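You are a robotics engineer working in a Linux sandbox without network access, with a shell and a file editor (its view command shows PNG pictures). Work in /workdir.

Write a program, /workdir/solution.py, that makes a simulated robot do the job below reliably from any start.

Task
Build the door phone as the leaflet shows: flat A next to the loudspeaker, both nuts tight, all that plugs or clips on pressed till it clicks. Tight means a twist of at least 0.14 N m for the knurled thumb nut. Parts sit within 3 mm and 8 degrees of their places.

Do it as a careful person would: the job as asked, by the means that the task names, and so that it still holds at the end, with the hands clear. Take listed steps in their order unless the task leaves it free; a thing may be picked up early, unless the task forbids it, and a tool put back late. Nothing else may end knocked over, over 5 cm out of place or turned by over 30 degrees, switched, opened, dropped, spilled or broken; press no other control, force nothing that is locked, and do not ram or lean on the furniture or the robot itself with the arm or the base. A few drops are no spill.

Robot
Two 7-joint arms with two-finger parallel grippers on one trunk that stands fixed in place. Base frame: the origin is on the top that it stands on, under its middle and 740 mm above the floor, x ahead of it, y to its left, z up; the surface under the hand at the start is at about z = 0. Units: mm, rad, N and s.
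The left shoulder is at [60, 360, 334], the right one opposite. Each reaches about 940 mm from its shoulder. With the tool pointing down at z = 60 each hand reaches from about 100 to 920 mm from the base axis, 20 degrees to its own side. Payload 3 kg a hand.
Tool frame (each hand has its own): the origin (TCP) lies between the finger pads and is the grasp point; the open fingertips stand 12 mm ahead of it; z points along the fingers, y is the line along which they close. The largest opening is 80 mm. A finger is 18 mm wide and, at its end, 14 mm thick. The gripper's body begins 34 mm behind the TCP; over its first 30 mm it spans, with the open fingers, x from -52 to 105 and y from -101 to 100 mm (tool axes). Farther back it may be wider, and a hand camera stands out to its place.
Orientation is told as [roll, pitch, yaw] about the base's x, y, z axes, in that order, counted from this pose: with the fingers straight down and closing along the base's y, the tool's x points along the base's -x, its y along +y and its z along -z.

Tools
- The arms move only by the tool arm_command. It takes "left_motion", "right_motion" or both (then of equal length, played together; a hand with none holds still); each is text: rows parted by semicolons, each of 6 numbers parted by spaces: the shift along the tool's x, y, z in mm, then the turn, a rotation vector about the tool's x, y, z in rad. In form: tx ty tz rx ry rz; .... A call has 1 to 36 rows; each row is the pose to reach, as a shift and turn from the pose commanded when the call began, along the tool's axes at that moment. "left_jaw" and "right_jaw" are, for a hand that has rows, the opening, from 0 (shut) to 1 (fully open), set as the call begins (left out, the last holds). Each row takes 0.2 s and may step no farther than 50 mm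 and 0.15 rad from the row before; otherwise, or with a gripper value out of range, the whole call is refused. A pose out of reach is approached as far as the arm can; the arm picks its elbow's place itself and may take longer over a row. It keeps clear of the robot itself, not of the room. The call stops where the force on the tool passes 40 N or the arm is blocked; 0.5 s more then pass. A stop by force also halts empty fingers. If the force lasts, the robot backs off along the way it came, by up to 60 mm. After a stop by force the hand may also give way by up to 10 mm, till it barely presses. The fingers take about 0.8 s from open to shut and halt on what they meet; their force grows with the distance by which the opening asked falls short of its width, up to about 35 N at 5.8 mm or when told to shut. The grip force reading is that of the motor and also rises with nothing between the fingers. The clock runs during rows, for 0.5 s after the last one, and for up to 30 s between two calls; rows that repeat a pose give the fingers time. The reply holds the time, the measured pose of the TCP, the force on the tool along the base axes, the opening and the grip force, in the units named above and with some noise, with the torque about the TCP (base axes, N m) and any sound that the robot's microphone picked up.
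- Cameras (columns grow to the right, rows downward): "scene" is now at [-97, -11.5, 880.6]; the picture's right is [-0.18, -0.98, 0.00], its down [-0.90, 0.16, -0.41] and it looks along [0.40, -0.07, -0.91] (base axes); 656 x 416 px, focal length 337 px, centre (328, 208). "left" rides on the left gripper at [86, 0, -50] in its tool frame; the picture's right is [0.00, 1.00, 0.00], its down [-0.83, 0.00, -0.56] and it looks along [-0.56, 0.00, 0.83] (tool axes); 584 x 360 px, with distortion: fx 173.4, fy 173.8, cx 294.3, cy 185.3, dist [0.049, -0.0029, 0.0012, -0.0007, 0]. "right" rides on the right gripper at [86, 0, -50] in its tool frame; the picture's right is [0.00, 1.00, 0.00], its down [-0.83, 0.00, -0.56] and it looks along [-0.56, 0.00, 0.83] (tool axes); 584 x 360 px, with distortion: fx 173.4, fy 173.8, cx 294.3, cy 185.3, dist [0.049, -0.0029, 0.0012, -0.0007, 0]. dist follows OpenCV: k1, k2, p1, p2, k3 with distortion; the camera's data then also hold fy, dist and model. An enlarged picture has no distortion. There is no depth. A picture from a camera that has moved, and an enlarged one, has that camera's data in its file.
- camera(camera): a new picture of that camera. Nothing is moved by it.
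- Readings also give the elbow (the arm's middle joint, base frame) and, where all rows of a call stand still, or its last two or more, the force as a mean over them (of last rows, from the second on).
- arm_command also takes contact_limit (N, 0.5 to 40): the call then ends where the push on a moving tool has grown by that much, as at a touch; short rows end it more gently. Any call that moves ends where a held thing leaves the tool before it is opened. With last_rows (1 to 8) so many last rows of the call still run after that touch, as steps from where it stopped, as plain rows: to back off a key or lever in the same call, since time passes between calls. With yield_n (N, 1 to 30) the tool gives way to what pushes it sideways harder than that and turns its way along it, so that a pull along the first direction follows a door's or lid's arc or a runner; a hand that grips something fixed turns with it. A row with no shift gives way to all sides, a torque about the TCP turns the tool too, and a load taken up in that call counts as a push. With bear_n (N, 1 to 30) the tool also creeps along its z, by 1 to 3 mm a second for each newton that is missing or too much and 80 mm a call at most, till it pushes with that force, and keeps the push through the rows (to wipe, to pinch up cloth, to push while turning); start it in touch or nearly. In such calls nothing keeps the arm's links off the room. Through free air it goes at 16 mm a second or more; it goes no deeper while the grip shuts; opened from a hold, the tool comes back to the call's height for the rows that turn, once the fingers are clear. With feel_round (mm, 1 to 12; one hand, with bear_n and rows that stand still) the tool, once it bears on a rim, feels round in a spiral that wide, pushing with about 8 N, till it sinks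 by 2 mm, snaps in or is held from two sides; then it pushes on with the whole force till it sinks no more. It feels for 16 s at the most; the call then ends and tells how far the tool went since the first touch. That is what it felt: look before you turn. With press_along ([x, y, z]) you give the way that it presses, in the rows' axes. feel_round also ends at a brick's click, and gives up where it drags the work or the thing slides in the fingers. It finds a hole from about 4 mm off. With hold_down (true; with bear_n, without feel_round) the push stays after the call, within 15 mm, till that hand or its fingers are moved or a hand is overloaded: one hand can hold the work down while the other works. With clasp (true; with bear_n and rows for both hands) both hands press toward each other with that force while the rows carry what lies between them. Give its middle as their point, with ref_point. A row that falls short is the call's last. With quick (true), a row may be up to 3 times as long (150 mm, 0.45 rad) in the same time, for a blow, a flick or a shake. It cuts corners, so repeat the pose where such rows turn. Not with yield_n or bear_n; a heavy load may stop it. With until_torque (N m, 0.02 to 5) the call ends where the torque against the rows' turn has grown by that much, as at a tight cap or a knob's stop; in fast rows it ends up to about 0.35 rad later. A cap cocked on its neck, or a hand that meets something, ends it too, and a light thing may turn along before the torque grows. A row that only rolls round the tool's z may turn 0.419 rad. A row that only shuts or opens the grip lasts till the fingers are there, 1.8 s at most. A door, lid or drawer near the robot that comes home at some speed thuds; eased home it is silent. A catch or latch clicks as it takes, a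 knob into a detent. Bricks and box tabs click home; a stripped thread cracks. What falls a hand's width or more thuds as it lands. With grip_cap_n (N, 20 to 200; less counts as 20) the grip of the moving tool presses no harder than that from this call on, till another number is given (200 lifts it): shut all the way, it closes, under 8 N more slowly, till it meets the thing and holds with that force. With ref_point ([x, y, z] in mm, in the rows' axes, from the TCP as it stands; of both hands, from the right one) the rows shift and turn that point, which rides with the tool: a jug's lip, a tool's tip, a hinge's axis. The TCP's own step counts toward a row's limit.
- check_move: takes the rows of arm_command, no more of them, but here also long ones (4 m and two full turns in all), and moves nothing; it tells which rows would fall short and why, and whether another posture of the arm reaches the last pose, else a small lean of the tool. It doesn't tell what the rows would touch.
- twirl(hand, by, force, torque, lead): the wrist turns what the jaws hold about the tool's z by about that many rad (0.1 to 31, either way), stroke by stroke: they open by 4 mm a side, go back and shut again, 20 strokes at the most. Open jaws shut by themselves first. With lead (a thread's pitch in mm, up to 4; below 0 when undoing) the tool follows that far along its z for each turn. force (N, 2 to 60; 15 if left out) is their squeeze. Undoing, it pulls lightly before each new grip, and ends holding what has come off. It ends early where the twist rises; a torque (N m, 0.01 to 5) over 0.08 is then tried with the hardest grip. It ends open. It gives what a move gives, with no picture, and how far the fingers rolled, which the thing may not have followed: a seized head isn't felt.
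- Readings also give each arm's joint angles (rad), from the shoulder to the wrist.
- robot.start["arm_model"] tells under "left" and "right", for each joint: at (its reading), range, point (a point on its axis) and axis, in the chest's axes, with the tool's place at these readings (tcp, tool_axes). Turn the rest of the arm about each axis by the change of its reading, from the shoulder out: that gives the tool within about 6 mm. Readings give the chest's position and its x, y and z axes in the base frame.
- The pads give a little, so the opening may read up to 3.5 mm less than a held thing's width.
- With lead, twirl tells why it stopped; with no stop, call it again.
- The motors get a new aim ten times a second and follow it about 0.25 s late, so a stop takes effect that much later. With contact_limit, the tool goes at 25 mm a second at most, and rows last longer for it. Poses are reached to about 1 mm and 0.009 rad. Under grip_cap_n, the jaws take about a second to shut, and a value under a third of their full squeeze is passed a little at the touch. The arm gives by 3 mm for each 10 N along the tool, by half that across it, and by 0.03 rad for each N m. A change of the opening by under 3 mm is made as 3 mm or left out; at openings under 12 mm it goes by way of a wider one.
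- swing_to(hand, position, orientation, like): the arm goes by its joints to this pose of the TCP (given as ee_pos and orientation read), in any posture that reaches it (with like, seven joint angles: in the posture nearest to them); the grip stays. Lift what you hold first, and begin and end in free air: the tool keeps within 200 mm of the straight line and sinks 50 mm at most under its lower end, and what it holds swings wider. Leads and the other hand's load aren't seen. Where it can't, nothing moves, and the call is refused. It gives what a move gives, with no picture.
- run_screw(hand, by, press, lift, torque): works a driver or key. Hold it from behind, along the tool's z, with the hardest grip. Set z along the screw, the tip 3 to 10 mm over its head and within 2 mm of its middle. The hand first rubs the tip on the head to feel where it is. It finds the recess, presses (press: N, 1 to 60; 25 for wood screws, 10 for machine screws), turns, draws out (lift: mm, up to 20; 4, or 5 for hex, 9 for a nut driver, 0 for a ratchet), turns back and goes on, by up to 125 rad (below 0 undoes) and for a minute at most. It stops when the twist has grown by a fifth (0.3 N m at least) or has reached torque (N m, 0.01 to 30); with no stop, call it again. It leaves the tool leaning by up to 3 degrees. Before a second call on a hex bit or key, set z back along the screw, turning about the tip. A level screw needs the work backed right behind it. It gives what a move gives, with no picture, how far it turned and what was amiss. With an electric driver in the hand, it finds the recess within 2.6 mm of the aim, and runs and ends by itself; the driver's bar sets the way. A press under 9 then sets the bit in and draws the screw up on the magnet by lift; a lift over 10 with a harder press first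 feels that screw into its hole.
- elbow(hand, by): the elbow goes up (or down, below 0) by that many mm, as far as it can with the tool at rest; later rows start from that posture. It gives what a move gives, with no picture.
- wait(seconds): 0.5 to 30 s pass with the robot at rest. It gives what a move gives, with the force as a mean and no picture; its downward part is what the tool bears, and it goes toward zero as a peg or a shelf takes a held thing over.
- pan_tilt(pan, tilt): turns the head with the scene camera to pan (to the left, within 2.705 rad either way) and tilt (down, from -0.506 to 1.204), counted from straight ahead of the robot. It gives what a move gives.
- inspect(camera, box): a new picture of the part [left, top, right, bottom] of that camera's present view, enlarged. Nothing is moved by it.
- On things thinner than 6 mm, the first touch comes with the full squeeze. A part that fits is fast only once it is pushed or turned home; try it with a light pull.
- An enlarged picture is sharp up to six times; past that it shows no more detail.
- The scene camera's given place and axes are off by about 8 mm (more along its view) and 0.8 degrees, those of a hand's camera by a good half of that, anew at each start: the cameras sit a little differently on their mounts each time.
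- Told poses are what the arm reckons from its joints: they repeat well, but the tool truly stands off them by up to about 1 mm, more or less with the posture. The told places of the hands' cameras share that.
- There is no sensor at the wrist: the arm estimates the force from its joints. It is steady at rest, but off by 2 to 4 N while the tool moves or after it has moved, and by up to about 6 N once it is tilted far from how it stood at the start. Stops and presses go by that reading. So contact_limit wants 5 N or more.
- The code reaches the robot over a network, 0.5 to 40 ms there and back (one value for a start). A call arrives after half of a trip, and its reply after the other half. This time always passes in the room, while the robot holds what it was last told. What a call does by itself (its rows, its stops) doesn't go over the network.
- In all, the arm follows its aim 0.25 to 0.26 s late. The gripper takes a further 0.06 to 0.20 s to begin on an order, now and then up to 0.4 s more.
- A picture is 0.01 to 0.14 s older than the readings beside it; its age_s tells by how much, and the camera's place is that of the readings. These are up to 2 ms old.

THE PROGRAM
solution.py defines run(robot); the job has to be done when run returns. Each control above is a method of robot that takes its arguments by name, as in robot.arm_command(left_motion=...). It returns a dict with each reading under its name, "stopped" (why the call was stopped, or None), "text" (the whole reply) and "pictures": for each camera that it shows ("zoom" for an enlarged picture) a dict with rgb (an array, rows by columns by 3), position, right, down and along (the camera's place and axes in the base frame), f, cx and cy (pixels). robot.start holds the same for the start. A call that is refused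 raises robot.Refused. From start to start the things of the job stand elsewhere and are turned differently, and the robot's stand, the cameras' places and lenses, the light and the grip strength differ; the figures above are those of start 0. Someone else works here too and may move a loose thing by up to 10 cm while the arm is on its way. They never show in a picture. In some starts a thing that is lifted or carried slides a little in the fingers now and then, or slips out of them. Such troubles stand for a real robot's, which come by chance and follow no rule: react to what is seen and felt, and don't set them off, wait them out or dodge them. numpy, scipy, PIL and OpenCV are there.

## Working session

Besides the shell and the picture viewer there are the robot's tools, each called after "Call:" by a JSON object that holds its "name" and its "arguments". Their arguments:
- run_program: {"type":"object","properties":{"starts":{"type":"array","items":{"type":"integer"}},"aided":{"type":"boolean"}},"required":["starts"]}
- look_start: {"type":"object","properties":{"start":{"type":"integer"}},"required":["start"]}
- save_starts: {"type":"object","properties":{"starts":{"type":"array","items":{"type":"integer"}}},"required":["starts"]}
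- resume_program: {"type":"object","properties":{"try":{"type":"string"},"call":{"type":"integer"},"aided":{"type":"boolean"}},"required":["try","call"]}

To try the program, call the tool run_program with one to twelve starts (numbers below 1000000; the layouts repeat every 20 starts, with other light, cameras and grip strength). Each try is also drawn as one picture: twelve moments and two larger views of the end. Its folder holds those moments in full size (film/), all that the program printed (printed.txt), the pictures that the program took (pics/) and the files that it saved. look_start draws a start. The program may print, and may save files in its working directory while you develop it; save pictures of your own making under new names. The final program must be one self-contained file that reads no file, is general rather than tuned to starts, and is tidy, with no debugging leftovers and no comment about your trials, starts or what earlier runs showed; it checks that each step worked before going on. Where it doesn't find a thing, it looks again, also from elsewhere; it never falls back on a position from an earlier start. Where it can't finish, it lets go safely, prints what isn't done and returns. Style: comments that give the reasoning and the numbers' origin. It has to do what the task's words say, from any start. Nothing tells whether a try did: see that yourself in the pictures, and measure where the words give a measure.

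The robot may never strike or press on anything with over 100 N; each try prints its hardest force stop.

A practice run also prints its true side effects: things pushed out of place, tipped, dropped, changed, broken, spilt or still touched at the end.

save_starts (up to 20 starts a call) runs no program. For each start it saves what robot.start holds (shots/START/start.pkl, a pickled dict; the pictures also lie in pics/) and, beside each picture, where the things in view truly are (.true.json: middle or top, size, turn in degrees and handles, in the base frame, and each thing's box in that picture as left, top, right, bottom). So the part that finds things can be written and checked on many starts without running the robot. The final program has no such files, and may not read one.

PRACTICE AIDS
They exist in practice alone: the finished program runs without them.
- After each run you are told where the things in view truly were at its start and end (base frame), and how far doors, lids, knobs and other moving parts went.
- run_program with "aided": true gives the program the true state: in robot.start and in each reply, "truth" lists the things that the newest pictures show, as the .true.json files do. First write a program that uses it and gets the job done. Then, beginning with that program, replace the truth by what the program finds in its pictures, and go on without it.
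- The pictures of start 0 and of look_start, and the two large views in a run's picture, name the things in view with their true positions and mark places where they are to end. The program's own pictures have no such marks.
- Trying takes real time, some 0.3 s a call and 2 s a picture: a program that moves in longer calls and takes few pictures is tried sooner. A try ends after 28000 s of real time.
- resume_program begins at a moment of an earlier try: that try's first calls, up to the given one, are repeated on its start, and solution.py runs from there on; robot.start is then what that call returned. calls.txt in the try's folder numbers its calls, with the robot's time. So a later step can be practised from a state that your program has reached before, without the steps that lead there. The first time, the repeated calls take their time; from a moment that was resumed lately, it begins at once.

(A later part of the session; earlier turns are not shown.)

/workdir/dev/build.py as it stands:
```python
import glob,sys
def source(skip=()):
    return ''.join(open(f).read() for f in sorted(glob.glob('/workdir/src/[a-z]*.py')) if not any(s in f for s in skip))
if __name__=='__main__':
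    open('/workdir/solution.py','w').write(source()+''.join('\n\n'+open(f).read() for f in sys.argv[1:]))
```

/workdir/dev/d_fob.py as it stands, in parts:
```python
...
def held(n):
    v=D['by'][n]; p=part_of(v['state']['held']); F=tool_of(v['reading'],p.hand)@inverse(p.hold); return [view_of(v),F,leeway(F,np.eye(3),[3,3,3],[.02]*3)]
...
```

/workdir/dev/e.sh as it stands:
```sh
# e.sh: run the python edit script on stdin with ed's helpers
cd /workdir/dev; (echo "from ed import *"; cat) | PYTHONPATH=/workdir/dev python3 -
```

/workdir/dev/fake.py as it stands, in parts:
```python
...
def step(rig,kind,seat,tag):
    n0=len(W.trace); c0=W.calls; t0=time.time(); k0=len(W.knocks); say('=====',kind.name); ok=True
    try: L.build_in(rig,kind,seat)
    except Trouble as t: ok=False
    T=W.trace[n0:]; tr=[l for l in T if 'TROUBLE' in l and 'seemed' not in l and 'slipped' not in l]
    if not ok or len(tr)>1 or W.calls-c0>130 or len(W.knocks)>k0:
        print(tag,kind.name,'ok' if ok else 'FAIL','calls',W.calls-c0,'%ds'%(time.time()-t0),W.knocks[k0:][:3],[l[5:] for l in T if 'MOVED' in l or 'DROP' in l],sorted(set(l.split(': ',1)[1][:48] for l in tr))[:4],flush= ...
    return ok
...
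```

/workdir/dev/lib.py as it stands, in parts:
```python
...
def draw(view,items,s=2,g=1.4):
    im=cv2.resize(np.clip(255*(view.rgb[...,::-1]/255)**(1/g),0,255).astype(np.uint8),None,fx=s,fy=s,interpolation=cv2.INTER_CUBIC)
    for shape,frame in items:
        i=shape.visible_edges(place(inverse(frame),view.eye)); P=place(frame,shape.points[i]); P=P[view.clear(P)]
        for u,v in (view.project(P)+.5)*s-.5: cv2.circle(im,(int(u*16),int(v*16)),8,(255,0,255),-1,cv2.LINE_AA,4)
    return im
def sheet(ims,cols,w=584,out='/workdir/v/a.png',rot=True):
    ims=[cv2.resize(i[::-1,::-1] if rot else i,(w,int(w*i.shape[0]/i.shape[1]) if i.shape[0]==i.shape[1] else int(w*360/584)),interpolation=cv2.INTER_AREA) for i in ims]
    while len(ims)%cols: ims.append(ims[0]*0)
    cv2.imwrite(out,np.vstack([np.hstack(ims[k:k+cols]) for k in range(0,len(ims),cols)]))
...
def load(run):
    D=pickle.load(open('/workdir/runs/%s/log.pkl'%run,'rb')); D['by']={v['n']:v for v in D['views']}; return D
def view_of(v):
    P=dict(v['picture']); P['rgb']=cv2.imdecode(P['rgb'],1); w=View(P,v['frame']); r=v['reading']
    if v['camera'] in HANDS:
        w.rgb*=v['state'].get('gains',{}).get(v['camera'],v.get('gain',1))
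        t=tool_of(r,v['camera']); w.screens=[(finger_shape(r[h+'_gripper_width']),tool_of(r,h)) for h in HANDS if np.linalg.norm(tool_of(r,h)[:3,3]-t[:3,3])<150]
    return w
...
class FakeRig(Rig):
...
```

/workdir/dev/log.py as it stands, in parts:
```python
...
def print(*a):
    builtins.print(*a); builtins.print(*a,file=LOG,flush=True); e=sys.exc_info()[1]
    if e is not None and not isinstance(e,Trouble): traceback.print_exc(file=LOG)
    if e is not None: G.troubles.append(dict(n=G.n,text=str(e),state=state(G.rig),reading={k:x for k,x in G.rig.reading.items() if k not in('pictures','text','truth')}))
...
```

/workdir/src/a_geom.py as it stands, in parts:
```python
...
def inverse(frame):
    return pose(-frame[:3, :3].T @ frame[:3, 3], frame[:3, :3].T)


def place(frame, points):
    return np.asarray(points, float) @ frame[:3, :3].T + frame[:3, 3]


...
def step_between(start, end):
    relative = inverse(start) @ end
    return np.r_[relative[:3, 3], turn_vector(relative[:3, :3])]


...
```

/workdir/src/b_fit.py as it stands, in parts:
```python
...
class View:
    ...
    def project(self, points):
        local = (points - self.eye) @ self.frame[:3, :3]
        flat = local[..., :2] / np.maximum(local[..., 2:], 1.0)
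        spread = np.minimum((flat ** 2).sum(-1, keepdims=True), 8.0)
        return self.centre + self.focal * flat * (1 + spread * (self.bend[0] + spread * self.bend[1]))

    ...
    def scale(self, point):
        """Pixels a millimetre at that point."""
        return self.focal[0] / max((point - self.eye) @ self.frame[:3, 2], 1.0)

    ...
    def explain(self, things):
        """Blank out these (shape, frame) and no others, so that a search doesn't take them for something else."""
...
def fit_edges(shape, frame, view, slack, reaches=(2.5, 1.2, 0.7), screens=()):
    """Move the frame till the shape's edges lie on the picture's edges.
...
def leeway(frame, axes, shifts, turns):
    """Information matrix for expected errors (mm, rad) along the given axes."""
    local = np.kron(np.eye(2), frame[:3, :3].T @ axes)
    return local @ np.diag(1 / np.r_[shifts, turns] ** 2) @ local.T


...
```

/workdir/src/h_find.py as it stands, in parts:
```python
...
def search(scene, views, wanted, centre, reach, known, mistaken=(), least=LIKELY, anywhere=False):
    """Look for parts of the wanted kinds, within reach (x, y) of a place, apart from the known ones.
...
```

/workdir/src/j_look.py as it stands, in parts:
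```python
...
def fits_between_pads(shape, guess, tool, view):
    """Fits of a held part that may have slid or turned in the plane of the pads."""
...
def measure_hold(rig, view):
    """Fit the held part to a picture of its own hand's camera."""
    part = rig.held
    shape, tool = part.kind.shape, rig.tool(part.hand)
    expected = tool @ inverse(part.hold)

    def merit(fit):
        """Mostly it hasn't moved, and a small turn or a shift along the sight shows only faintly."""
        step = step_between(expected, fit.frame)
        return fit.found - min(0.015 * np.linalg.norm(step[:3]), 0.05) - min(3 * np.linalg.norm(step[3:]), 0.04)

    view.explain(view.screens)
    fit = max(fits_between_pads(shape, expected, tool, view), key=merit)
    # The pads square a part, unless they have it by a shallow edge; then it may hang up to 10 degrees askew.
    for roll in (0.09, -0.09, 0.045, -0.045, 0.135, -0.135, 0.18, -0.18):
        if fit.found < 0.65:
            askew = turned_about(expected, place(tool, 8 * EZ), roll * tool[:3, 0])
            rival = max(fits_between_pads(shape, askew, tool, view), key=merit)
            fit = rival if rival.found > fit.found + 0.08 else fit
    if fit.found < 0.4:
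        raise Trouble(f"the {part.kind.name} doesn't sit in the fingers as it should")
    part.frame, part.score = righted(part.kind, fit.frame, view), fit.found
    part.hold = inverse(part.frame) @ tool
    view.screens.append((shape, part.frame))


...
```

```bash
cd /workdir && cat src/b_fit.py
```

```text
# ---------------------------------------------------------------------------
# Pictures, and fitting a shape's edges to them
# ---------------------------------------------------------------------------


# Each paint's RGB at a middling exposure, and how dim or bright it gets in shade or glare.
PAINTS = {"dark": ((46, 51, 54), 0, 85), "grey": ((86, 84, 86), 55, 140), "steel": ((150, 150, 154), 55, 255),
          "white": ((205, 205, 208), 110, 255), "cream": ((165, 158, 138), 80, 240), "glass": ((46, 57, 92), 30, 130),
          "red": ((181, 68, 64), 35, 210), "yellow": ((206, 170, 50), 45, 210), "teal": ((61, 155, 167), 40, 200),
          "blue": ((72, 94, 160), 35, 180), "green": ((50, 82, 63), 25, 140), "chrome": ((150, 150, 154), 55, 255),
          "black": ((25, 27, 28), 0, 55)}
BOARD_GREEN = 69, 93, 86
UNKNOWN = "unknown"  # the paint of holes and mirroring faces, which show whatever is there
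EDGE_WAYS = 8
PAINT_MAP = {name: EDGE_WAYS + number for number, name in enumerate(PAINTS)}  # the maps of edges come first
MARGIN = 100  # blank pixels round the maps, for stencils that reach beyond the picture


def chroma(rgb):
    """Colour ratios that stay the same in light and shade."""
    levels = np.log(np.asarray(rgb, np.float32) + 15)
    return levels[..., 0] - levels[..., 1], levels[..., 2] - levels[..., 1]


def likeness(rgb, paint):
    """From 0 to 1: how well each pixel passes for that paint."""
    typical, dimmest, brightest = PAINTS[paint]
    (a, b), (want_a, want_b) = chroma(rgb), chroma(typical)
    size = np.hypot(want_a, want_b)
    # Glare and deep shade wash a colour out, to about half of its strength.
    strength = np.clip((a * want_a + b * want_b) / max(size ** 2, 1e-4), 0.55, 1.35)
    miss = ((a - strength * want_a) ** 2 + (b - strength * want_b) ** 2) / (0.1 + 0.08 * size) ** 2
    level = rgb.mean(-1)
    return np.exp(-0.5 * (miss + ((level - np.clip(level, dimmest, brightest)) / 12) ** 2))


def off_board(rgb):
    """From 0 to 1: how far each pixel's colour is from the board's, which keeps to within 0.05 in light and shade."""
    (a, b), (want_a, want_b) = chroma(rgb), chroma(BOARD_GREEN)
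    return 1 - np.exp(-0.5 * ((a - want_a) ** 2 + (b - want_b) ** 2) / 0.06 ** 2)


def gleam(rgb):
    """From 0 to 1: is it brighter or darker here than all round? That tells round chrome from the grey table."""
    level = np.uint8(np.clip(rgb.mean(-1), 0, 255))
    # The window is 40 mm wide or more, so that a bell push fills less than half of it.
    contrast = np.abs(np.log((level + np.float32(30)) / (cv2.medianBlur(level, 61) + np.float32(30))))
    return np.clip((cv2.dilate(contrast, np.ones((3, 3))) - 0.04) / 0.1, 0, 1)


def faint(one, other):
    """Is an edge between these paints ("" for the surroundings) likely to be faint?"""
    return (one == other) | (np.isin(one, ("", UNKNOWN)) & np.isin(other, ("", UNKNOWN)))


def edge_maps(rgb):
    """From 0 to 1, for each of eight directions: is there a step across it near this pixel?"""
    levels = cv2.GaussianBlur(np.log(rgb + 30), (0, 0), 0.8)
    dx, dy = (cv2.Sobel(levels, -1, *order, scale=1 / 8) for order in ((1, 0), (0, 1)))
    xx, xy, yy = (dx * dx).sum(2), (dx * dy).sum(2), (dy * dy).sum(2)
    # Grain and soft shadows stay under 0.03 a pixel; a part's outline has 0.12 and more.
    strength = np.clip((np.sqrt(xx + yy) - 0.03) / 0.1, 0, 1)
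    for angle in np.arange(EDGE_WAYS) * 2 * np.pi / EDGE_WAYS:
        aligned = ((xx - yy) * np.cos(angle) + 2 * xy * np.sin(angle)) / (xx + yy + 1e-9)
        yield cv2.blur((strength * np.clip(aligned, 0, 1) ** 2).astype(np.float32), (3, 3))


class View:
    """A picture with its camera's frame (x right, y down, z along the view)."""

    def __init__(self, picture, frame):
        self.rgb = np.ascontiguousarray(picture["rgb"]).astype(np.float32)
        self.frame = frame
        self.focal = np.array([picture["f"], picture.get("fy", picture["f"])])
        # The told centre counts from the picture's edge, arrays from the first pixel's middle.
        self.centre = np.array([picture["cx"], picture["cy"]]) - 0.5
        self.bend = picture.get("dist", (0, 0))[:2]
        self.size = np.array(self.rgb.shape[1::-1])
        self.screens = []  # (shape, frame) of things that may stand in the way
        self.forget_cues()
        self.explain([])

    @property
    def eye(self):
        return self.frame[:3, 3]

    def project(self, points):
        local = (points - self.eye) @ self.frame[:3, :3]
        flat = local[..., :2] / np.maximum(local[..., 2:], 1.0)
        spread = np.minimum((flat ** 2).sum(-1, keepdims=True), 8.0)
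        return self.centre + self.focal * flat * (1 + spread * (self.bend[0] + spread * self.bend[1]))

    def inside(self, pixels, margin=0):
        return ((pixels >= margin) & (pixels <= self.size - 1 - margin)).all(-1)

    def scale(self, point):
        """Pixels a millimetre at that point."""
        return self.focal[0] / max((point - self.eye) @ self.frame[:3, 2], 1.0)

    def sample(self, pixels):
        pixels = pixels.astype(np.float32)
        return cv2.remap(self.rgb, pixels[..., 0], pixels[..., 1], cv2.INTER_LINEAR,
                         borderMode=cv2.BORDER_REPLICATE)

    def cues(self, point, cell):
        """Maps of edges and paints (0 to 255), with pixels of about cell mm at that point; and their scale."""
        shrink = 1 / max(1, round(self.scale(point) * cell))
        if shrink not in self.all_cues:
            rgb = cv2.resize(self.rgb, None, fx=shrink, fy=shrink, interpolation=cv2.INTER_AREA)
            smooth = cv2.GaussianBlur(rgb, (0, 0), 0.7)
            foreign = off_board(smooth)
            paints = (foreign * likeness(smooth, paint) * (gleam(smooth) if paint == "chrome" else 1) for paint in PAINTS)
            maps = itertools.chain(edge_maps(rgb), paints)
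            self.all_cues[shrink] = np.array([np.uint8(255 * one) for one in maps])
        if shrink not in self.open_cues:
            maps = self.all_cues[shrink]
            maps = maps * cv2.resize(self.unexplained, maps.shape[:0:-1], interpolation=cv2.INTER_NEAREST)
            self.open_cues[shrink] = np.pad(maps, ((0, 0), (MARGIN, MARGIN), (MARGIN, MARGIN)))
        return self.open_cues[shrink], shrink

    def forget_cues(self):
        self.all_cues, self.open_cues = {}, {}

    def explain(self, things):
        """Blank out these (shape, frame) and no others, so that a search doesn't take them for something else."""
        covered = np.zeros(self.rgb.shape[:2], np.uint8)
        for shape, frame in things:
            triangles = place(frame, shape.triangles)
            ahead = ((triangles - self.eye) @ self.frame[:3, 2] > 10).all(1)
            for corners in np.round(self.project(triangles[ahead])).astype(np.int32):
                cv2.fillConvexPoly(covered, corners, 1)
        self.unexplained = 1 - cv2.dilate(covered, np.ones((5, 5)))
        self.open_cues = {}

    def clear(self, points, screens=()):
        """Which of these points neither the view's own screens nor these hide."""
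        shown = np.ones(len(points), bool)
        for shape, frame in [*self.screens, *screens]:
            back = inverse(frame)
            shown &= ~shape.hides(place(back, self.eye), place(back, points))
        return shown


def mosaic(views, centre, reach, scale=1.7):
    """Pictures from one standpoint, joined into one that looks straight down on centre +- reach (x, y)."""
    eye, size = views[0].eye, np.round(2 * scale * np.array(reach)).astype(int)
    corner = centre[:2] + np.array(reach) * [-1, 1]
    column, row = np.meshgrid(*(np.arange(count) + 0.5 for count in size))
    ground = np.stack([corner[0] + column / scale, corner[1] - row / scale, 0 * row], -1)

    def blended(strip):
        total, weights = 0, 0
        for view in views:
            pixels = view.project(strip)
            # Each picture fades out toward its border, so that no seam shows; sharper ones count more.
            room = np.minimum(pixels, view.size - 1 - pixels).min(-1, keepdims=True)
            weight = np.exp(np.clip(room, -150, 25) / 4) * view.focal[0] ** 6
            total, weights = total + weight * view.sample(pixels), weights + weight
        return np.float32(total / weights)

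    rgb = np.vstack([blended(strip) for strip in np.array_split(ground, 16)])
    cx, cy = scale * (eye[:2] - corner) * [1, -1]
    joined = View({"rgb": rgb, "f": scale * eye[2], "cx": cx, "cy": cy}, pose(eye, np.diag([1.0, -1, -1])))
    joined.screens = views[0].screens
    return joined


class EdgeMatch:
    """For each visible edge point of a shape, the steps in the picture across that edge."""

    CHOICES = 3

    def __init__(self, shape, frame, view, reach, screens):
        self.view = view
        eye = place(inverse(frame), view.eye)
        index = shape.visible_edges(eye, view.inside(view.project(place(frame, shape.points)), 3))
        self.index = index = index[view.clear(place(frame, shape.points[index]), screens)]
        if not len(index):
            return
        self.points = shape.apparent(index, eye)
        world = place(frame, self.points)
        self.scale = view.scale(world.mean(0))
        self.pixels = view.project(world)
        along = view.project(place(frame, self.points + shape.tangents[index])) - self.pixels
        self.weights = shape.weights[index] * np.minimum(np.linalg.norm(along, axis=1) / self.scale, 1)
        along = unit(along)
        self.across = along[:, ::-1] * [1, -1]

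        # Between two paints the step has a known direction; within one paint it is only shading.
        aside = unit(np.cross(shape.tangents[index], self.points - eye)) * 0.25
        sides = [shape.colours_seen(eye, shape.points[index] + way * aside) for way in (-1, 1)]
        paints = [np.array([PAINTS[colour][0] if colour not in ("", "steel", "chrome", UNKNOWN) else (np.nan,) * 3
                            for colour in side]) for side in sides]
        expected = unit(np.nan_to_num((paints[1] - paints[0]) / (paints[1] + paints[0] + 60)))
        self.weights = self.weights * np.where(faint(*sides), 0.3, 1)

        span = int(reach * self.scale) + 3
        offsets = np.arange(-span, span + 1)
        line = self.pixels[:, None] + offsets[:, None] * self.across[:, None]
        # Averaging along the edge takes out the grain.
        gap = np.clip(self.scale / 4, 0.7, 2.0)
        profile = sum(view.sample(line + k * gap * along[:, None]) for k in (-2, -1, 0, 1, 2)) / 5
        change = profile[:, 2:] - profile[:, :-2]
        slope = np.linalg.norm(change, axis=2)
        slope *= np.einsum("nkc,nc->nk", change, expected) >= 0
        before, here, after = slope[:, :-2], slope[:, 1:-1], slope[:, 2:]
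        # Steps count against the local brightness, as dark parts have faint edges.
        peaks = ((here >= before) & (here > after)) * here / (profile[:, 2:-2].mean(2) + 30)
        best = np.argsort(-peaks, axis=1)[:, :self.CHOICES]
        before, here, after, peaks = (np.take_along_axis(x, best, 1) for x in (before, here, after, peaks))
        fine = 0.5 * (before - after) / np.minimum(before - 2 * here + after, -1e-9)
        self.offsets = offsets[2:-2][best] + np.clip(fine, -0.5, 0.5)
        # Grain gives steps up to about 0.05; from 0.25 on an edge is beyond doubt.
        self.strengths = np.clip((peaks - 0.05) / 0.2, 0, 1)

    def moved(self, world):
        """How far, in mm across the edge, the points have moved in the picture."""
        return ((self.view.project(world) - self.pixels) * self.across).sum(-1) / self.scale

    def misses(self, world, tolerance):
        """Distance in mm from each point to its likeliest step, and the trust in that."""
        tolerance = max(tolerance, 0.7 / self.scale)
        miss = self.offsets / self.scale - self.moved(world)[:, None]
        trust = self.strengths / (1 + (miss / tolerance) ** 2) ** 2
        rows, best = np.arange(len(miss)), trust.argmax(1)
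        return miss[rows, best], trust[rows, best] * self.weights

    def weakest_share(self, trust):
        """The share of the edges that was found, for the direction in which it is least."""
        found, wanted = ((self.across.T * weights) @ self.across for weights in (trust, self.weights))
        return np.linalg.eigvals(np.linalg.solve(wanted + 1e-3 * np.eye(2), found)).real.min()


@dataclass
class Fit:
    """A fitted frame, and what the edges tell of it."""

    frame: np.ndarray
    information: np.ndarray
    length: float = 0.0  # of the visible edges
    found: float = 0.0  # the share of them that the picture has
    weakest: float = 0.0  # that share in the worst direction


def fit_edges(shape, frame, view, slack, reaches=(2.5, 1.2, 0.7), screens=()):
    """Move the frame till the shape's edges lie on the picture's edges.

    slack is a 6 x 6 information matrix that holds the frame near its first value.
    screens are (shape, frame) of things that the shape stands in, which hide some of its edges.
    """
    first = frame
    probes = np.diag([0.05] * 3 + [0.002] * 3)
    for reach in reaches:
        match = EdgeMatch(shape, frame, view, reach, screens)
        if len(match.index) <= 5:
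            return Fit(first, np.zeros((6, 6)))
        slope = np.stack([match.moved(place(nudged(frame, probe), match.points)) / probe.sum() for probe in probes], 1)
        for tolerance in reach * np.array([0.8, 0.6, 0.45, 0.35]):
            miss, trust = match.misses(place(frame, match.points), tolerance)
            # Neighbouring points err alike, so each counts as good to 0.3 mm or 2 px only.
            weighted = slope.T * trust / max(0.3, 2 / match.scale) ** 2
            gained, pull = weighted @ slope, weighted @ miss + slack @ step_between(frame, first)
            frame = nudged(frame, np.linalg.solve(gained + slack, pull))
    _, trust = match.misses(place(frame, match.points), max(0.6, 1.6 / match.scale))
    weight = match.weights.sum()
    return Fit(frame, gained, weight * shape.spacing, trust.sum() / weight, match.weakest_share(trust))


def leeway(frame, axes, shifts, turns):
    """Information matrix for expected errors (mm, rad) along the given axes."""
    local = np.kron(np.eye(2), frame[:3, :3].T @ axes)
    return local @ np.diag(1 / np.r_[shifts, turns] ** 2) @ local.T


# ---------------------------------------------------------------------------
# Searching a picture for a shape
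# ---------------------------------------------------------------------------


def spread_directions(count):
    height = 1 - (2 * np.arange(count) + 1) / count
    angle = np.arange(count) * np.pi * (3 - np.sqrt(5))
    return np.c_[np.sqrt(1 - height ** 2) * np.cos(angle), np.sqrt(1 - height ** 2) * np.sin(angle), height]


SIGHT_LINES = spread_directions(400)  # 10 degrees apart
EDGE_MARKS, FACE_MARKS, RIM_MARKS = 64, 48, 24


def picked(weights, count):
    """So many indices, spread evenly over the weights."""
    total = np.cumsum(weights)
    return np.searchsorted(total, (np.arange(count) + 0.5) / count * total[-1])


@functools.lru_cache(maxsize=None)
def stencil(shape, sight_line):
    """What to expect of a shape from that side.

    Returns marks on its edges, on its faces and just outside its outline; the edges' tangents;
    and for the other marks the map to read: the paint that a face has and its surroundings lack.
    """
    toward = SIGHT_LINES[sight_line]
    eye = shape.middle + toward * max(300, 3 * shape.radius)
    index = shape.visible_edges(eye)
    points, tangents = shape.points[index], shape.tangents[index]
    aside = np.cross(tangents, unit(eye - points))
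    length, aside = shape.weights[index] * np.linalg.norm(aside, axis=1), unit(aside)
    left, right = (shape.colours_seen(eye, points + way * 0.25 * aside) for way in (-1, 1))
    edges = picked(length * np.where(faint(left, right), 0.2, 1), EDGE_MARKS)
    rim = picked(length * (left != right) * np.where((left == "") | (right == ""), 1, 0.01), RIM_MARKS)
    outside = points[rim] + aside[rim] * np.where(left[rim] == "", -2.5, 2.5)[:, None]

    axes = frame_along(toward, EY)
    flat = (shape.corners - shape.middle) @ axes
    grid = np.stack(np.meshgrid(*np.linspace(flat.min(0), flat.max(0), 36).T[:2], 0), -1).reshape(-1, 3)
    rays = shape.middle + grid @ axes.T - eye
    share, face = shape.hits(eye, eye + rays)
    painted = np.isfinite(share) & (shape.colours[face] != UNKNOWN)
    hit = painted if painted.any() else np.isfinite(share)
    surface, paints = eye + rays[hit] * share[hit, None], shape.colours[face[hit]]
    # A small patch of its own paint tells more than its area would suggest.
    _, group, area = np.unique(paints, return_inverse=True, return_counts=True)
    order = np.argsort(group, kind="stable")
    faces = order[picked(area[group[order]] ** -0.5, FACE_MARKS)]
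    paints = np.r_[paints[faces], np.where(left == "", right, left)[rim]]
    return (np.vstack([shape.apparent(index[edges], eye), surface[faces], outside]), tangents[edges],
            np.array([PAINT_MAP.get(paint, PAINT_MAP["chrome"]) for paint in paints]))


def stencil_scores(shape, view, frames, shifts, cell):
    """How well the picture bears out each frame (rows) after each shift (columns), up to about 1."""
    axes, origins = frames[:, :3, :3], frames[:, None, :3, 3]
    middle = (axes @ shape.middle).mean(0) + origins.mean((0, 1))
    lines = ((view.eye - middle) @ axes @ SIGHT_LINES.T).argmax(1)
    marks, tangents, paints = (np.array(x) for x in zip(*(stencil(shape, line) for line in lines)))
    marks = marks @ np.swapaxes(axes, 1, 2) + origins
    pixels = view.project(marks)
    along = view.project(marks[:, :EDGE_MARKS] + tangents @ np.swapaxes(axes, 1, 2)) - pixels[:, :EDGE_MARKS]
    ways = np.round(np.arctan2(-along[..., 0], along[..., 1]) / np.pi * EDGE_WAYS).astype(int) % EDGE_WAYS

    maps, shrink = view.cues(middle, cell)
    _, height, width = maps.shape
    cells = np.round((pixels + 0.5) * shrink - 0.5).astype(int) + MARGIN
    cells = np.clip(cells, MARGIN // 2, np.array([width, height]) - 1 - MARGIN // 2)
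    steps = np.round((view.project(middle + shifts) - view.project(middle)) * shrink).astype(int)
    steps = np.clip(steps, -MARGIN // 2, MARGIN // 2) @ [1, width]
    places = (np.c_[ways, paints] * height * width + cells @ [1, width]).T
    scores = np.zeros((len(frames), len(shifts)), np.float32)
    for group, weight in zip(np.split(places, [EDGE_MARKS, EDGE_MARKS + FACE_MARKS]), (0.5, 0.5, -0.25)):
        total = np.zeros(scores.shape, np.uint16)
        for column in group:
            total += maps.ravel().take(column[:, None] + steps)
        scores += total * np.float32(weight / 255 / len(group))
    return scores


def grid_shifts(reach, step, axes=np.eye(3)):
    """A square of shifts in the plane of the first two axes."""
    ticks = np.arange(-(reach // step), reach // step + 1) * step
    return np.array(list(itertools.product(ticks, ticks, [0]))) @ axes.T


def best_placings(shape, view, frames, shifts, count, cell=0.65, handicaps=0):
    """The likeliest few of these frames, each with its best shift, as (score, frame)."""
    frames = np.array(frames)
    scores = stencil_scores(shape, view, frames, shifts, cell) - np.reshape(handicaps, (-1, 1))
    order = np.argsort(-scores.max(1))[:count]
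    return [(scores[k].max(), shifted(frames[k], shifts[scores[k].argmax()])) for k in order]
```

```bash
cd /workdir && python3 - <<'EOF'
import re,glob
import numpy as np
rows=[]
for f in sorted(glob.glob('runs/04[3-9]_start*/log.txt')+glob.glob('runs/03[78]_start*/log.txt')+glob.glob('runs/040_start*/log.txt')):
    cur=''
    for l in open(f):
        m=re.search(r'== (\w+) (.*) \(',l)
        if m: cur=m.group(1)+' '+m.group(2)
        m=re.match(r'\s*(\d+)\s+\d+ hold ([\d.]+) change \[(.*?)\] ?(.*)',l)
        if m:
            c=np.array(m.group(3).split(),float); rows.append((f[5:17],m.group(1),cur,float(m.group(2)),c,m.group(4).strip()))
print(len(rows))
for r in rows:
    e=re.search(r'err\[(.*?)\]',r[5]); e=np.abs(np.array(e.group(1).split(),float)).max() if e else 0
    if np.linalg.norm(r[4][3:])>0.12 or np.linalg.norm(r[4][:3])>4 or e>3: print(r[0],r[1],r[2],r[3],r[4],r[5])
EOF
```

```text
3327
037_start50/ 584 take rain hood 0.62 [-2.81 -0.03 -2.82  0.   -0.01 -0.  ] err[-1.9 -2.  -3.2] tilt 0/0 yaw 41/42
037_start50/ 589 seat_part rain hood 0.59 [ 0.38  1.28  0.29 -0.   -0.    0.  ] err[ 1.8  2.2 -3.5] tilt 0/1 yaw -89/-90
037_start51/ 338 hand_over bell push 0.73 [-1.69 -0.88 -2.81 -0.01 -0.07 -0.  ] err[-0.1  0.3 -3.1] tilt 66/62
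038_start45/ 179 hand_over name plate A 0.81 [ 1.04  0.34 -0.38 -0.    0.07 -3.13] err[-0.2  0.9  0.1] tilt 70/70 yaw -61/-63
043_start114 172 seat_part name plate A 0.82 [-0.21 -0.1  -5.42  0.02 -0.02 -0.01] err[ 0.  -0.  -0.7] tilt 1/1 yaw -90/-91
043_start114 483 seat_part cover 0.45 [-6.76  1.01  5.38  0.01  0.16 -0.02] err[-2.   3.7  4.2] tilt 9/4 yaw -90/-94
044_start123 319 take bell push 0.68 [ 6.3  -0.39  6.38  0.   -0.32  0.  ] err[ 5.3 -0.   0.3] tilt 71/92
044_start123 326 hand_over bell push 0.62 [ 0.02  0.   -0.43  0.   -0.    0.  ] err[-1.   3.5  3.7] tilt 26/46
044_start123 328 hand_over bell push 0.86 [-4.29 -0.09 -3.13 -0.01  0.34 -0.  ] err[-0.3  2.1  0.2] tilt 46/46
044_start123 724 take rain hood 0.87 [ 4.000e-02  6.000e-01 -1.181e+01  0.000e+00  1.000e-02  1.000e-02] err[-0.5  0.7 -0.3] tilt 0/0 yaw 79/80
044_start124 224 seat_part name plate B 0.82 [-0.13  1.66 -2.8   0.15 -0.01 -0.  ] err[-1.1  0.5 -1. ] tilt 8/4 yaw -90/-89
044_start125 215 hand_over name plate A 0.85 [-0.03  0.17 -0.03 -0.   -0.   -3.14] err[-0.8  0.8 -0.3] tilt 57/57 yaw -121/-122
045_start127 112 take camera module 0.87 [-0.63  9.69 -0.17  0.03 -0.    0.  ] err[ 1.1  0.2 -0.5] tilt 89/90 yaw -74/103
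045_start128 296 hand_over name plate B 0.86 [-0.37 -0.21 -0.5   0.06 -0.01 -3.14] err[0.8 0.3 0.1] tilt 63/62 yaw -61/-62
045_start130 208 take name plate A 0.8 [-0.44  0.62 -1.16 -0.01 -0.17 -0.  ] err[-1.3 -1.5 -1.9] tilt 9/5 yaw 78/78
045_start132 67 take camera module 0.7 [-0.54 -1.59  0.66 -0.15  0.02 -0.02] err[ 0.7 -0.6 -0.8] tilt 25/26 yaw 54/53
045_start134 268 seat_part name plate B 0.83 [ 0.28 -0.25  0.21 -0.   -0.01  3.14] err[-0.6 -1.2 -0.6] tilt 0/2 yaw 90/92
046_start127 95 seat_part camera module 0.53 [-0.59 -2.55 -0.92 -0.11  0.04 -0.03] err[-0.6 -0.9 -0.4] tilt 6/1 yaw -91/-100
046_start127 271 hand_over name plate A 0.72 [-5.73 -0.    5.43  0.01  0.05  0.  ] err[-2.7 -4.6  2.9] tilt 32/36 yaw 61/61
046_start127 273 hand_over name plate A 0.7 [ 0.21 -0.15 -0.43  0.    0.    0.  ] err[-2.4 -4.3  2.6] tilt 32/36 yaw 61/61
046_start129 151 seat_part fob reader 0.85 [-2.03  0.89 -2.92  0.    0.13  0.  ] err[0.3 0.8 0.1] tilt 7/8 yaw -89/-90
046_start133 181 hand_over fob reader 0.73 [ 0.61 -0.52  2.19 -0.13 -0.   -0.01] err[0.1 2.9 1.1] tilt 70/77 yaw 179/-180
046_start133 183 hand_over fob reader 0.68 [-0.12  0.53  0.8   0.03 -0.01  0.  ] err[0.6 3.6 1.3] tilt 72/77 yaw 179/180
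046_start137 194 take name plate A 0.7 [ 0.13  0.5  -0.79 -0.01  0.07 -0.01] err[-3.5 -0.1  2.6] tilt 148/90 yaw 5/-77
046_start137 198 hand_over name plate A 0.65 [ 0.46 -0.15 -1.32  0.    0.   -0.01] err[ 0.5 -2.4  3.1] tilt 71/30 yaw 140/94
049_start138 230 take name plate B 0.84 [-0.68  0.36 -0.32  0.    0.    0.  ] err[-3.1  0.5 -0.1] tilt 0/0 yaw -1/-2
049_start139 570 take rain hood 0.86 [-1.01  4.21  0.08  0.09  0.02 -0.01] err[ 0.2 -0.1 -0.7] tilt 0/0 yaw 156/156
049_start141 230 seat_part name plate C 0.64 [-1.074e+01  7.600e-01 -6.070e+00  1.000e-02  5.300e-01 -1.000e-02] err[ -0.6   4.4 -10.2] tilt 30/1 yaw -90/-90
049_start142 501 hand_over name plate C 0.91 [-0.25 -0.   -1.08  0.01  0.05  3.13] err[-0.4  0.4 -0.4] tilt 73/75 yaw 0/0
049_start144 100 take loudspeaker 0.84 [-3.000e-01 -2.900e-01 -1.183e+01 -2.000e-02  1.000e-02  0.000e+00] err[ 0.5  0.4 24.2] tilt 1/5
049_start145 159 seat_part fob reader 0.85 [-0.17 -0.28 -4.34 -0.    0.   -0.  ] err[-0.4 -0.3 -0.1] tilt 0/0 yaw -89/-90
049_start145 200 hand_over name plate A 0.86 [-0.12 -0.42 -0.34 -0.   -0.   -3.14] err[ 1.2  0.8 -0.2] tilt 57/58 yaw -122/-122
049_start145 601 take thumb nut 0.95 [ 0.02  0.09 -9.26  0.01 -0.01  0.  ] err[ 0.  -0.  -0.1] tilt 1/2
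```

```bash
cd /workdir/dev && cat > t61.py <<'EOF'
from lib import *
D=load('049_start141'); ims=[]
for n in (222,226,230):
    v=D['by'][n]; w=view_of(v); rig=FakeRig(v['state'],v['reading']); part=rig.held
    tool=rig.tool(part.hand); exp=tool@inverse(part.hold); w.explain(w.screens)
    fits=fits_between_pads(part.kind.shape,exp,tool,w)
    for f in fits: print(n,'%.2f %.2f len %d'%(f.found,f.weakest,f.length),step_between(exp,f.frame))
    b=max(fits,key=lambda f:f.found)
    ims+=[draw(w,[]),draw(w,[(part.kind.shape,exp)]),draw(w,[(part.kind.shape,b.frame)])]
sheet(ims,3,500)
EOF
OPENBLAS_NUM_THREADS=1 python3 t61.py
```

```text
222 0.84 0.80 len 113 [-0.52 -0.37  0.19  0.01  0.01 -0.01]
222 0.84 0.80 len 113 [-0.5  -0.42  0.2   0.01  0.01 -0.01]
222 0.84 0.80 len 113 [-0.51 -0.42  0.23  0.01  0.02 -0.01]
222 0.84 0.80 len 113 [-0.57 -0.37  0.17  0.01  0.02 -0.01]
222 0.83 0.80 len 113 [-0.44 -0.42  0.13  0.01  0.   -0.  ]
222 0.83 0.80 len 113 [-0.43 -0.42  0.13  0.01  0.   -0.  ]
226 0.62 0.48 len 113 [-0.19 -0.04 -0.83  0.   -0.05  0.01]
226 0.52 0.46 len 99 [-10.55   0.18  -6.57   0.01   0.49  -0.01]
226 0.55 0.37 len 97 [-11.85   0.03  -7.79  -0.     0.52   0.  ]
226 0.56 0.54 len 97 [-8.71  0.61 -4.67  0.01  0.52 -0.01]
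226 0.66 0.56 len 113 [-0.82 -0.02 -1.21  0.    0.   -0.  ]
226 0.66 0.56 len 113 [-0.81 -0.02 -1.21  0.    0.   -0.  ]
230 0.60 0.38 len 108 [ 0.48  0.36  1.55 -0.   -0.01  0.  ]
230 0.58 0.38 len 89 [-12.1    0.56  -7.53   0.     0.51  -0.01]
230 0.59 0.58 len 100 [-6.27  0.7  -2.42  0.01  0.33 -0.01]
230 0.63 0.53 len 91 [-10.59   0.76  -5.97   0.01   0.53  -0.01]
230 0.56 0.35 len 107 [ 0.32  0.36  0.21 -0.    0.    0.  ]
230 0.56 0.35 len 108 [ 0.3   0.35  0.19 -0.    0.   -0.  ]
```

View /workdir/v/a.png

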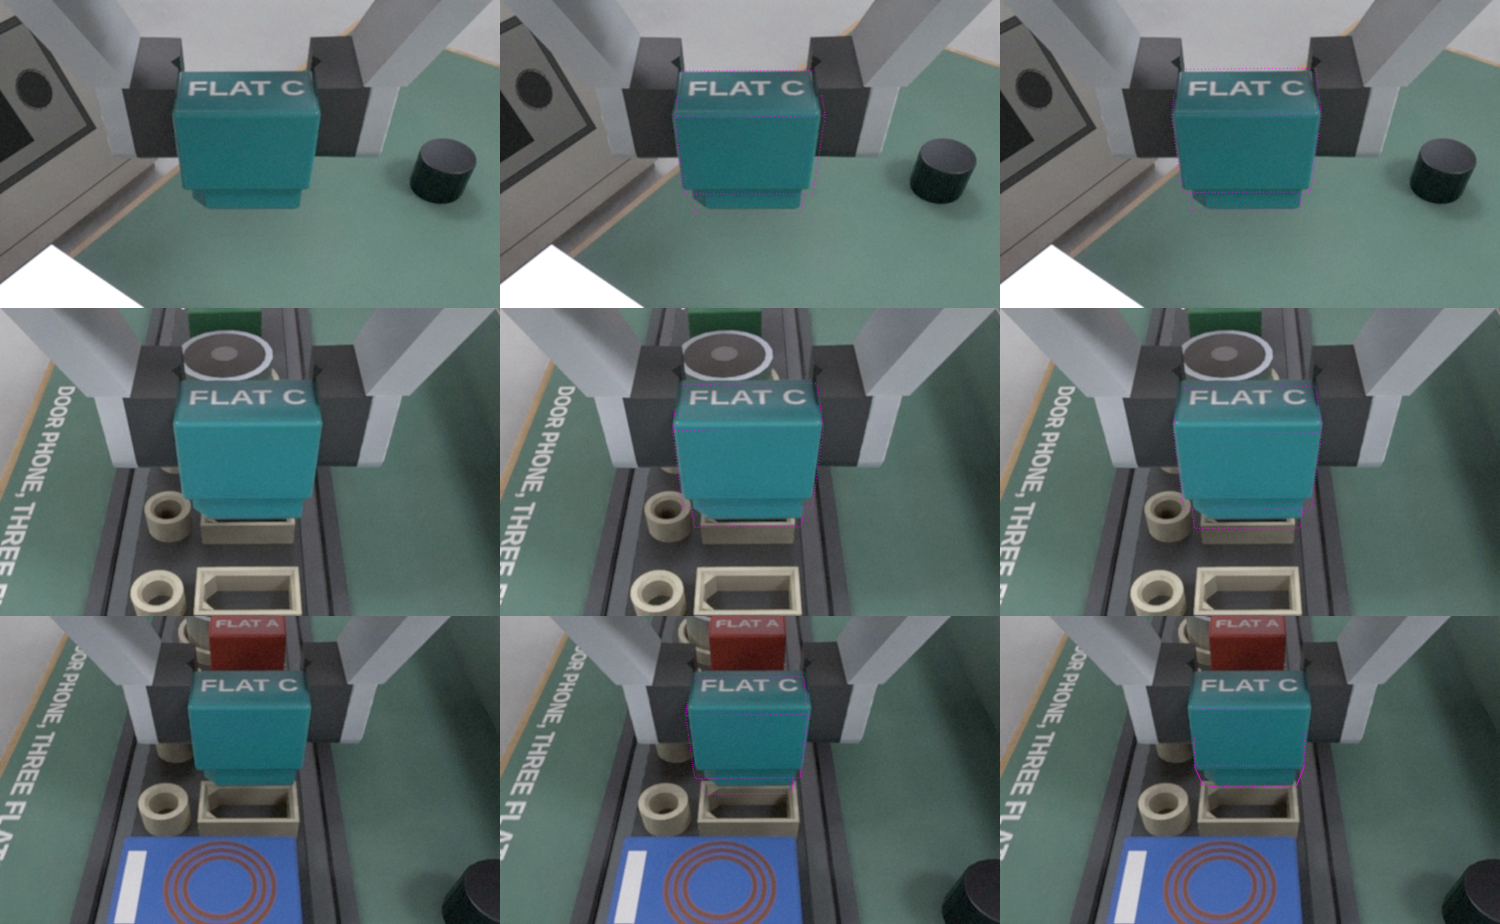

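```bash
cd /workdir/dev && cat > t61.py <<'EOF'
from lib import *
D=load('049_start141'); ims=[]
v=D['by'][222]; rig=FakeRig(v['state'],v['reading']); hold=rig.held.hold
for n in (222,226,230):
    v=D['by'][n]; w=view_of(v); rig=FakeRig(v['state'],v['reading']); part=rig.held
    tool=rig.tool(part.hand); exp=tool@inverse(hold); w.explain(w.screens)
    f=fit_edges(part.kind.shape,exp,w,leeway(exp,tool[:3,:3],[1,.5,1],[.01,.002,.01]),(0.9,0.7))
    print(n,f.found,step_between(exp,f.frame),[ (t['name'],t['centre'],t['tilt']) for t in v['truth'] if 'teal' in t['name']],place(f.frame,part.kind.shape.middle), tool[:3,3])
    c=w.project(place(exp,part.kind.shape.middle)); s=3; h=int(w.scale(tool[:3,3])*24)
    im=draw(w,[(part.kind.shape,f.frame)],s); x,y=(c*s).astype(int)
    ims.append(im[max(y-h*s,0):y+h*s,x-h*s:x+h*s])
ims=[cv2.resize(i[::-1,::-1],(620,620)) for i in ims]
cv2.imwrite('/workdir/v/a.png',np.hstack(ims))
EOF
OPENBLAS_NUM_THREADS=1 python3 t61.py; grep -n "def plate_faces" -A16 ../src/c_shapes.py
```

```text
222 0.8312477928547467 [-0.43 -0.42  0.13  0.01  0.   -0.  ] [('teal name plate', [455.0, -83.0, 79.0], 0)] [454.35 -81.56  78.45] [458.7 -88.   87.8]
226 0.657994752130687 [-1.26 -0.49 -1.08  0.01  0.    0.  ] [('teal name plate', [350.0, 25.0, 70.0], 1)] [348.85  25.33  67.87] [349.4  32.3  78.4]
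230 0.5572239258480599 [-0.74 -0.14 -0.76  0.   -0.   -0.  ] [('teal name plate', [350.0, 25.0, 50.0], 1)] [349.24  24.4   47.9 ] [349.3  31.9  58.1]
60:def plate_faces(colour):
61-    return solid(rect, (11, 23), 0, 7, colour) + solid(rect, (14, 26), 7, 25, colour)
62-
63-
64-def push_faces():
65-    return sweep("dark", ring(6, 0), "dark", ring(8, 1), "dark", ring(8, 7), "chrome", ring(13, 7), "chrome",
66-                 ring(13, 25), "chrome", ring(11, 26), UNKNOWN)
67-
68-
69-def cover_faces():
70-    """An open box of 2 mm sheet; its holes show from both sides."""
71-    holes = [ring(6.6, 0, (x, 0)) for x in (-STUD_X, STUD_X)] + [ring(16, 0, (CAMERA_X, 0))]
72-    for x in FLATS_X:
73-        holes += [rect(16, 28, 0, (x, PLATE_Y)), ring(15, 0, (x, PUSH_Y))]
74-    return (sweep("steel", rect(272, 54, 28), "steel", rect(272, 54, 0), "steel", rect(276, 58, 0), UNKNOWN,
75-                  rect(276, 58, 30), "steel")
76-            + [(rect(28, 42, 30 + DECAL, (FOB_X, 0)), "grey")]
```

View /workdir/v/a.png

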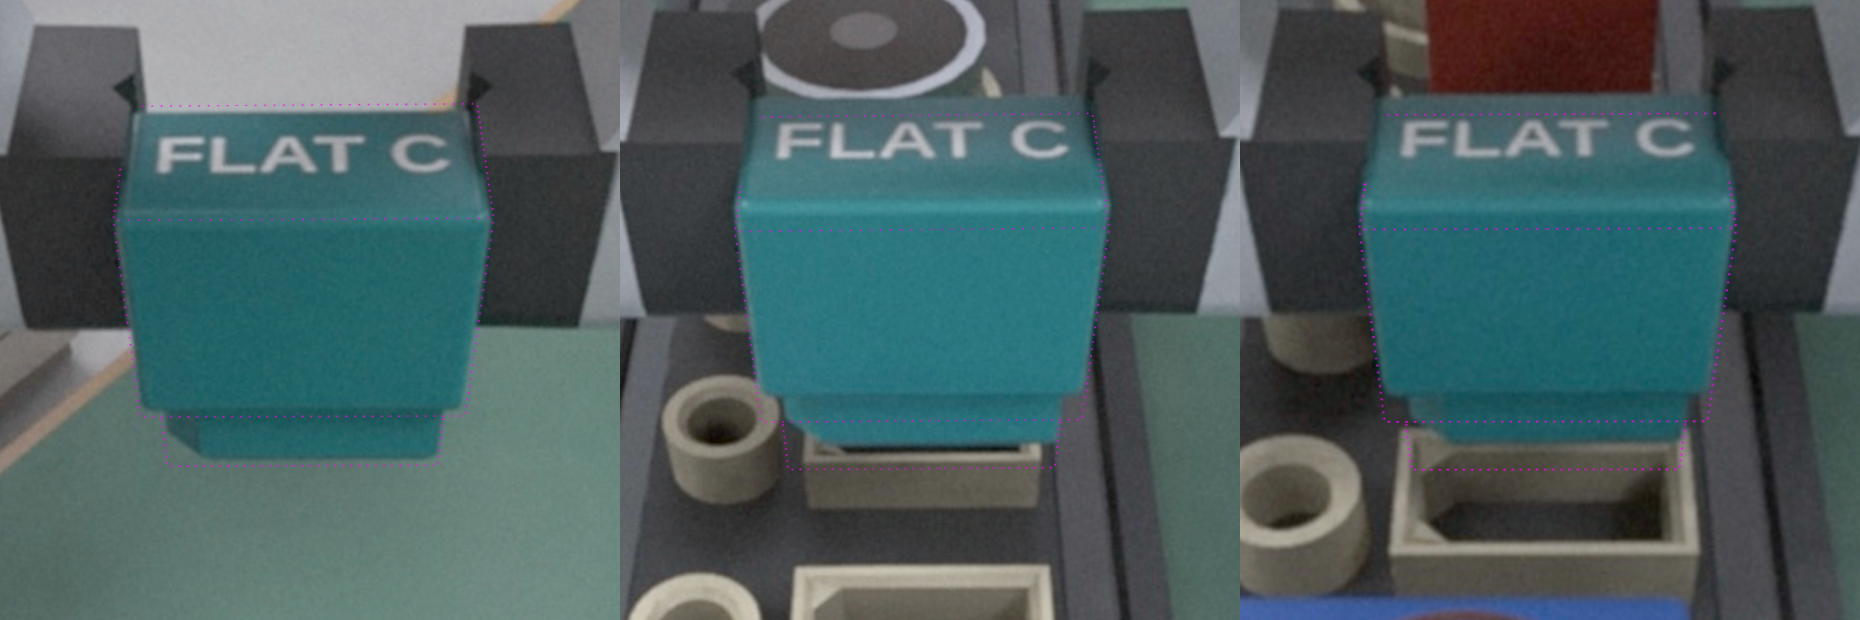

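```bash
cd /workdir/dev && cat > t62.py <<'EOF'
from lib import *
cases=[('049_start141',[230]),('043_start114',[172,483]),('044_start123',[319,326,328,724]),('044_start124',[224]),('045_start127',[112]),('045_start130',[208]),('045_start132',[67]),('046_start127',[95,271]),('046_start129',[151]),('046_start133',[181,183]),('046_start137',[194,198]),('049_start139',[570]),('049_start144',[100]),('049_start145',[159,601])]
for run,ns in cases:
    D=load(run)
    for n in ns:
        v=D['by'][n]; w=view_of(v); rig=FakeRig(v['state'],v['reading']); p=rig.held; x=p.hold
        try: measure_hold(rig,w)
        except Trouble as t: print(run,n,t); continue
        nm={'name plate A':'red','name plate B':'yellow','name plate C':'teal'}.get(p.kind.name,p.kind.name); c=[t for t in v['truth'] if nm in t['name']]
        t=min(c,key=lambda t:np.linalg.norm(p.middle-t['centre'])) if c else None
        print(run,n,p.kind.name,'%.2f'%p.score,step_between(inverse(x),inverse(p.hold)).round(2),'' if t is None else ((p.middle-t['centre']).round(1),int(np.degrees(np.arccos(np.clip(p.frame[2,2],-1,1)))),t['tilt']))
EOF
OPENBLAS_NUM_THREADS=1 python3 t62.py > /tmp/h0.txt; cd .. && bash dev/e.sh <<'EOF'
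sub('src/j_look.py',
('''        step = step_between(expected, fit.frame)
        return fit.found - min(0.015 * np.linalg.norm(step[:3]), 0.05) - min(3 * np.linalg.norm(step[3:]), 0.04)
''','''        shift, angle = np.linalg.norm(step_between(expected, fit.frame).reshape(2, 3), axis=1)
        return fit.found - min(0.015 * shift, 0.05) - min(3 * angle, 0.04 + 0.15 * angle)
'''),
("fit = rival if rival.found > fit.found + 0.08 else fit","fit = rival if merit(rival) > merit(fit) + 0.02 else fit"))
EOF
cd dev && OPENBLAS_NUM_THREADS=1 python3 t62.py > /tmp/h1.txt; cat /tmp/h0.txt | cut -c1-200; echo; diff /tmp/h0.txt /tmp/h1.txt | cut -c1-200
```

```text
049_start141 230 name plate C 0.60 [ 0.48  0.36  1.55 -0.   -0.01  0.  ] (array([-0.7, -0.4, -0.9]), 0, 1)
043_start114 172 name plate A 0.82 [-0.12 -0.07 -5.57  0.02 -0.02 -0.01] (array([ 0. , -0.1, -0.9]), 1, 1)
043_start114 483 cover 0.77 [-1.2   3.11  0.32  0.05 -0.01 -0.07] (array([-0.5,  0.7, -0.7]), 3, 4)
044_start123 319 bell push 0.67 [ 6.34 -0.4   6.26  0.   -0.35  0.  ] (array([5. , 0. , 0.6]), 69, 92)
044_start123 326 bell push 0.62 [ 0.02  0.   -0.43 -0.   -0.    0.  ] (array([-1. ,  3.4,  3.7]), 26, 46)
044_start123 328 bell push 0.87 [-4.2  -0.09 -3.   -0.01  0.34 -0.  ] (array([-0.4,  2.2,  0.3]), 46, 46)
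044_start123 724 rain hood 0.86 [  0.03   0.6  -11.82   0.     0.01   0.01] (array([-0.5,  0.7, -0.4]), 0, 0)
044_start124 224 name plate B 0.81 [-0.14  1.66 -2.8   0.15 -0.01 -0.  ] (array([-1.1,  0.5, -1. ]), 8, 4)
045_start127 112 camera module 0.87 [-0.63  9.68 -0.17  0.03 -0.    0.  ] (array([ 1.1,  0.2, -0.5]), 89, 90)
045_start130 208 name plate A 0.74 [ 0.47  0.66 -0.65 -0.01 -0.18 -0.  ] (array([-1.2, -0.7, -1.4]), 10, 5)
045_start132 67 camera module 0.69 [-0.54 -1.58  0.66 -0.15  0.02 -0.02] (array([ 0.7, -0.6, -0.8]), 25, 26)
046_start127 95 camera module 0.51 [-0.72 -3.23 -0.85 -0.14  0.05 -0.01] (array([-0.8, -0.9, -0.4]), 8, 1)
046_start127 271 name plate A 0.71 [-5.75 -0.    5.47  0.01  0.05  0.  ] (array([-2.7, -4.7,  3. ]), 32, 36)
046_start129 151 fob reader 0.84 [-1.94  0.88 -2.99  0.    0.13  0.  ] (array([0.3, 0.7, 0. ]), 7, 8)
046_start133 181 fob reader 0.71 [ 0.59 -0.32  2.59 -0.12 -0.   -0.01] (array([0.2, 3.3, 1.3]), 71, 77)
046_start133 183 fob reader 0.66 [-0.09  0.5   0.84  0.03 -0.01  0.  ] (array([0.5, 3.6, 1.4]), 71, 77)
046_start137 194 name plate A 0.70 [ 0.12  0.53 -0.72 -0.01  0.07 -0.01] (array([-3.6, -0.2,  2.6]), 147, 90)
046_start137 198 name plate A 0.64 [ 0.45 -0.14 -1.26  0.    0.   -0.01] (array([ 0.5, -2.4,  3.1]), 71, 30)
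049_start139 570 rain hood 0.82 [-1.04  4.02  0.09  0.08  0.01 -0.  ] (array([ 0.3, -0.1, -0.7]), 0, 0)
049_start144 100 loudspeaker 0.84 [ -0.29  -0.29 -11.84  -0.02   0.01   0.  ] (array([ 0.5,  0.4, 24.2]), 1, 5)
049_start145 159 fob reader 0.82 [-0.1  -0.29 -4.36 -0.    0.   -0.  ] (array([-0.4, -0.4, -0.1]), 0, 0)
049_start145 601 thumb nut 0.95 [ 0.02  0.1  -9.26  0.02 -0.01  0.  ] (array([ 0. , -0. , -0.1]), 1, 2)
```

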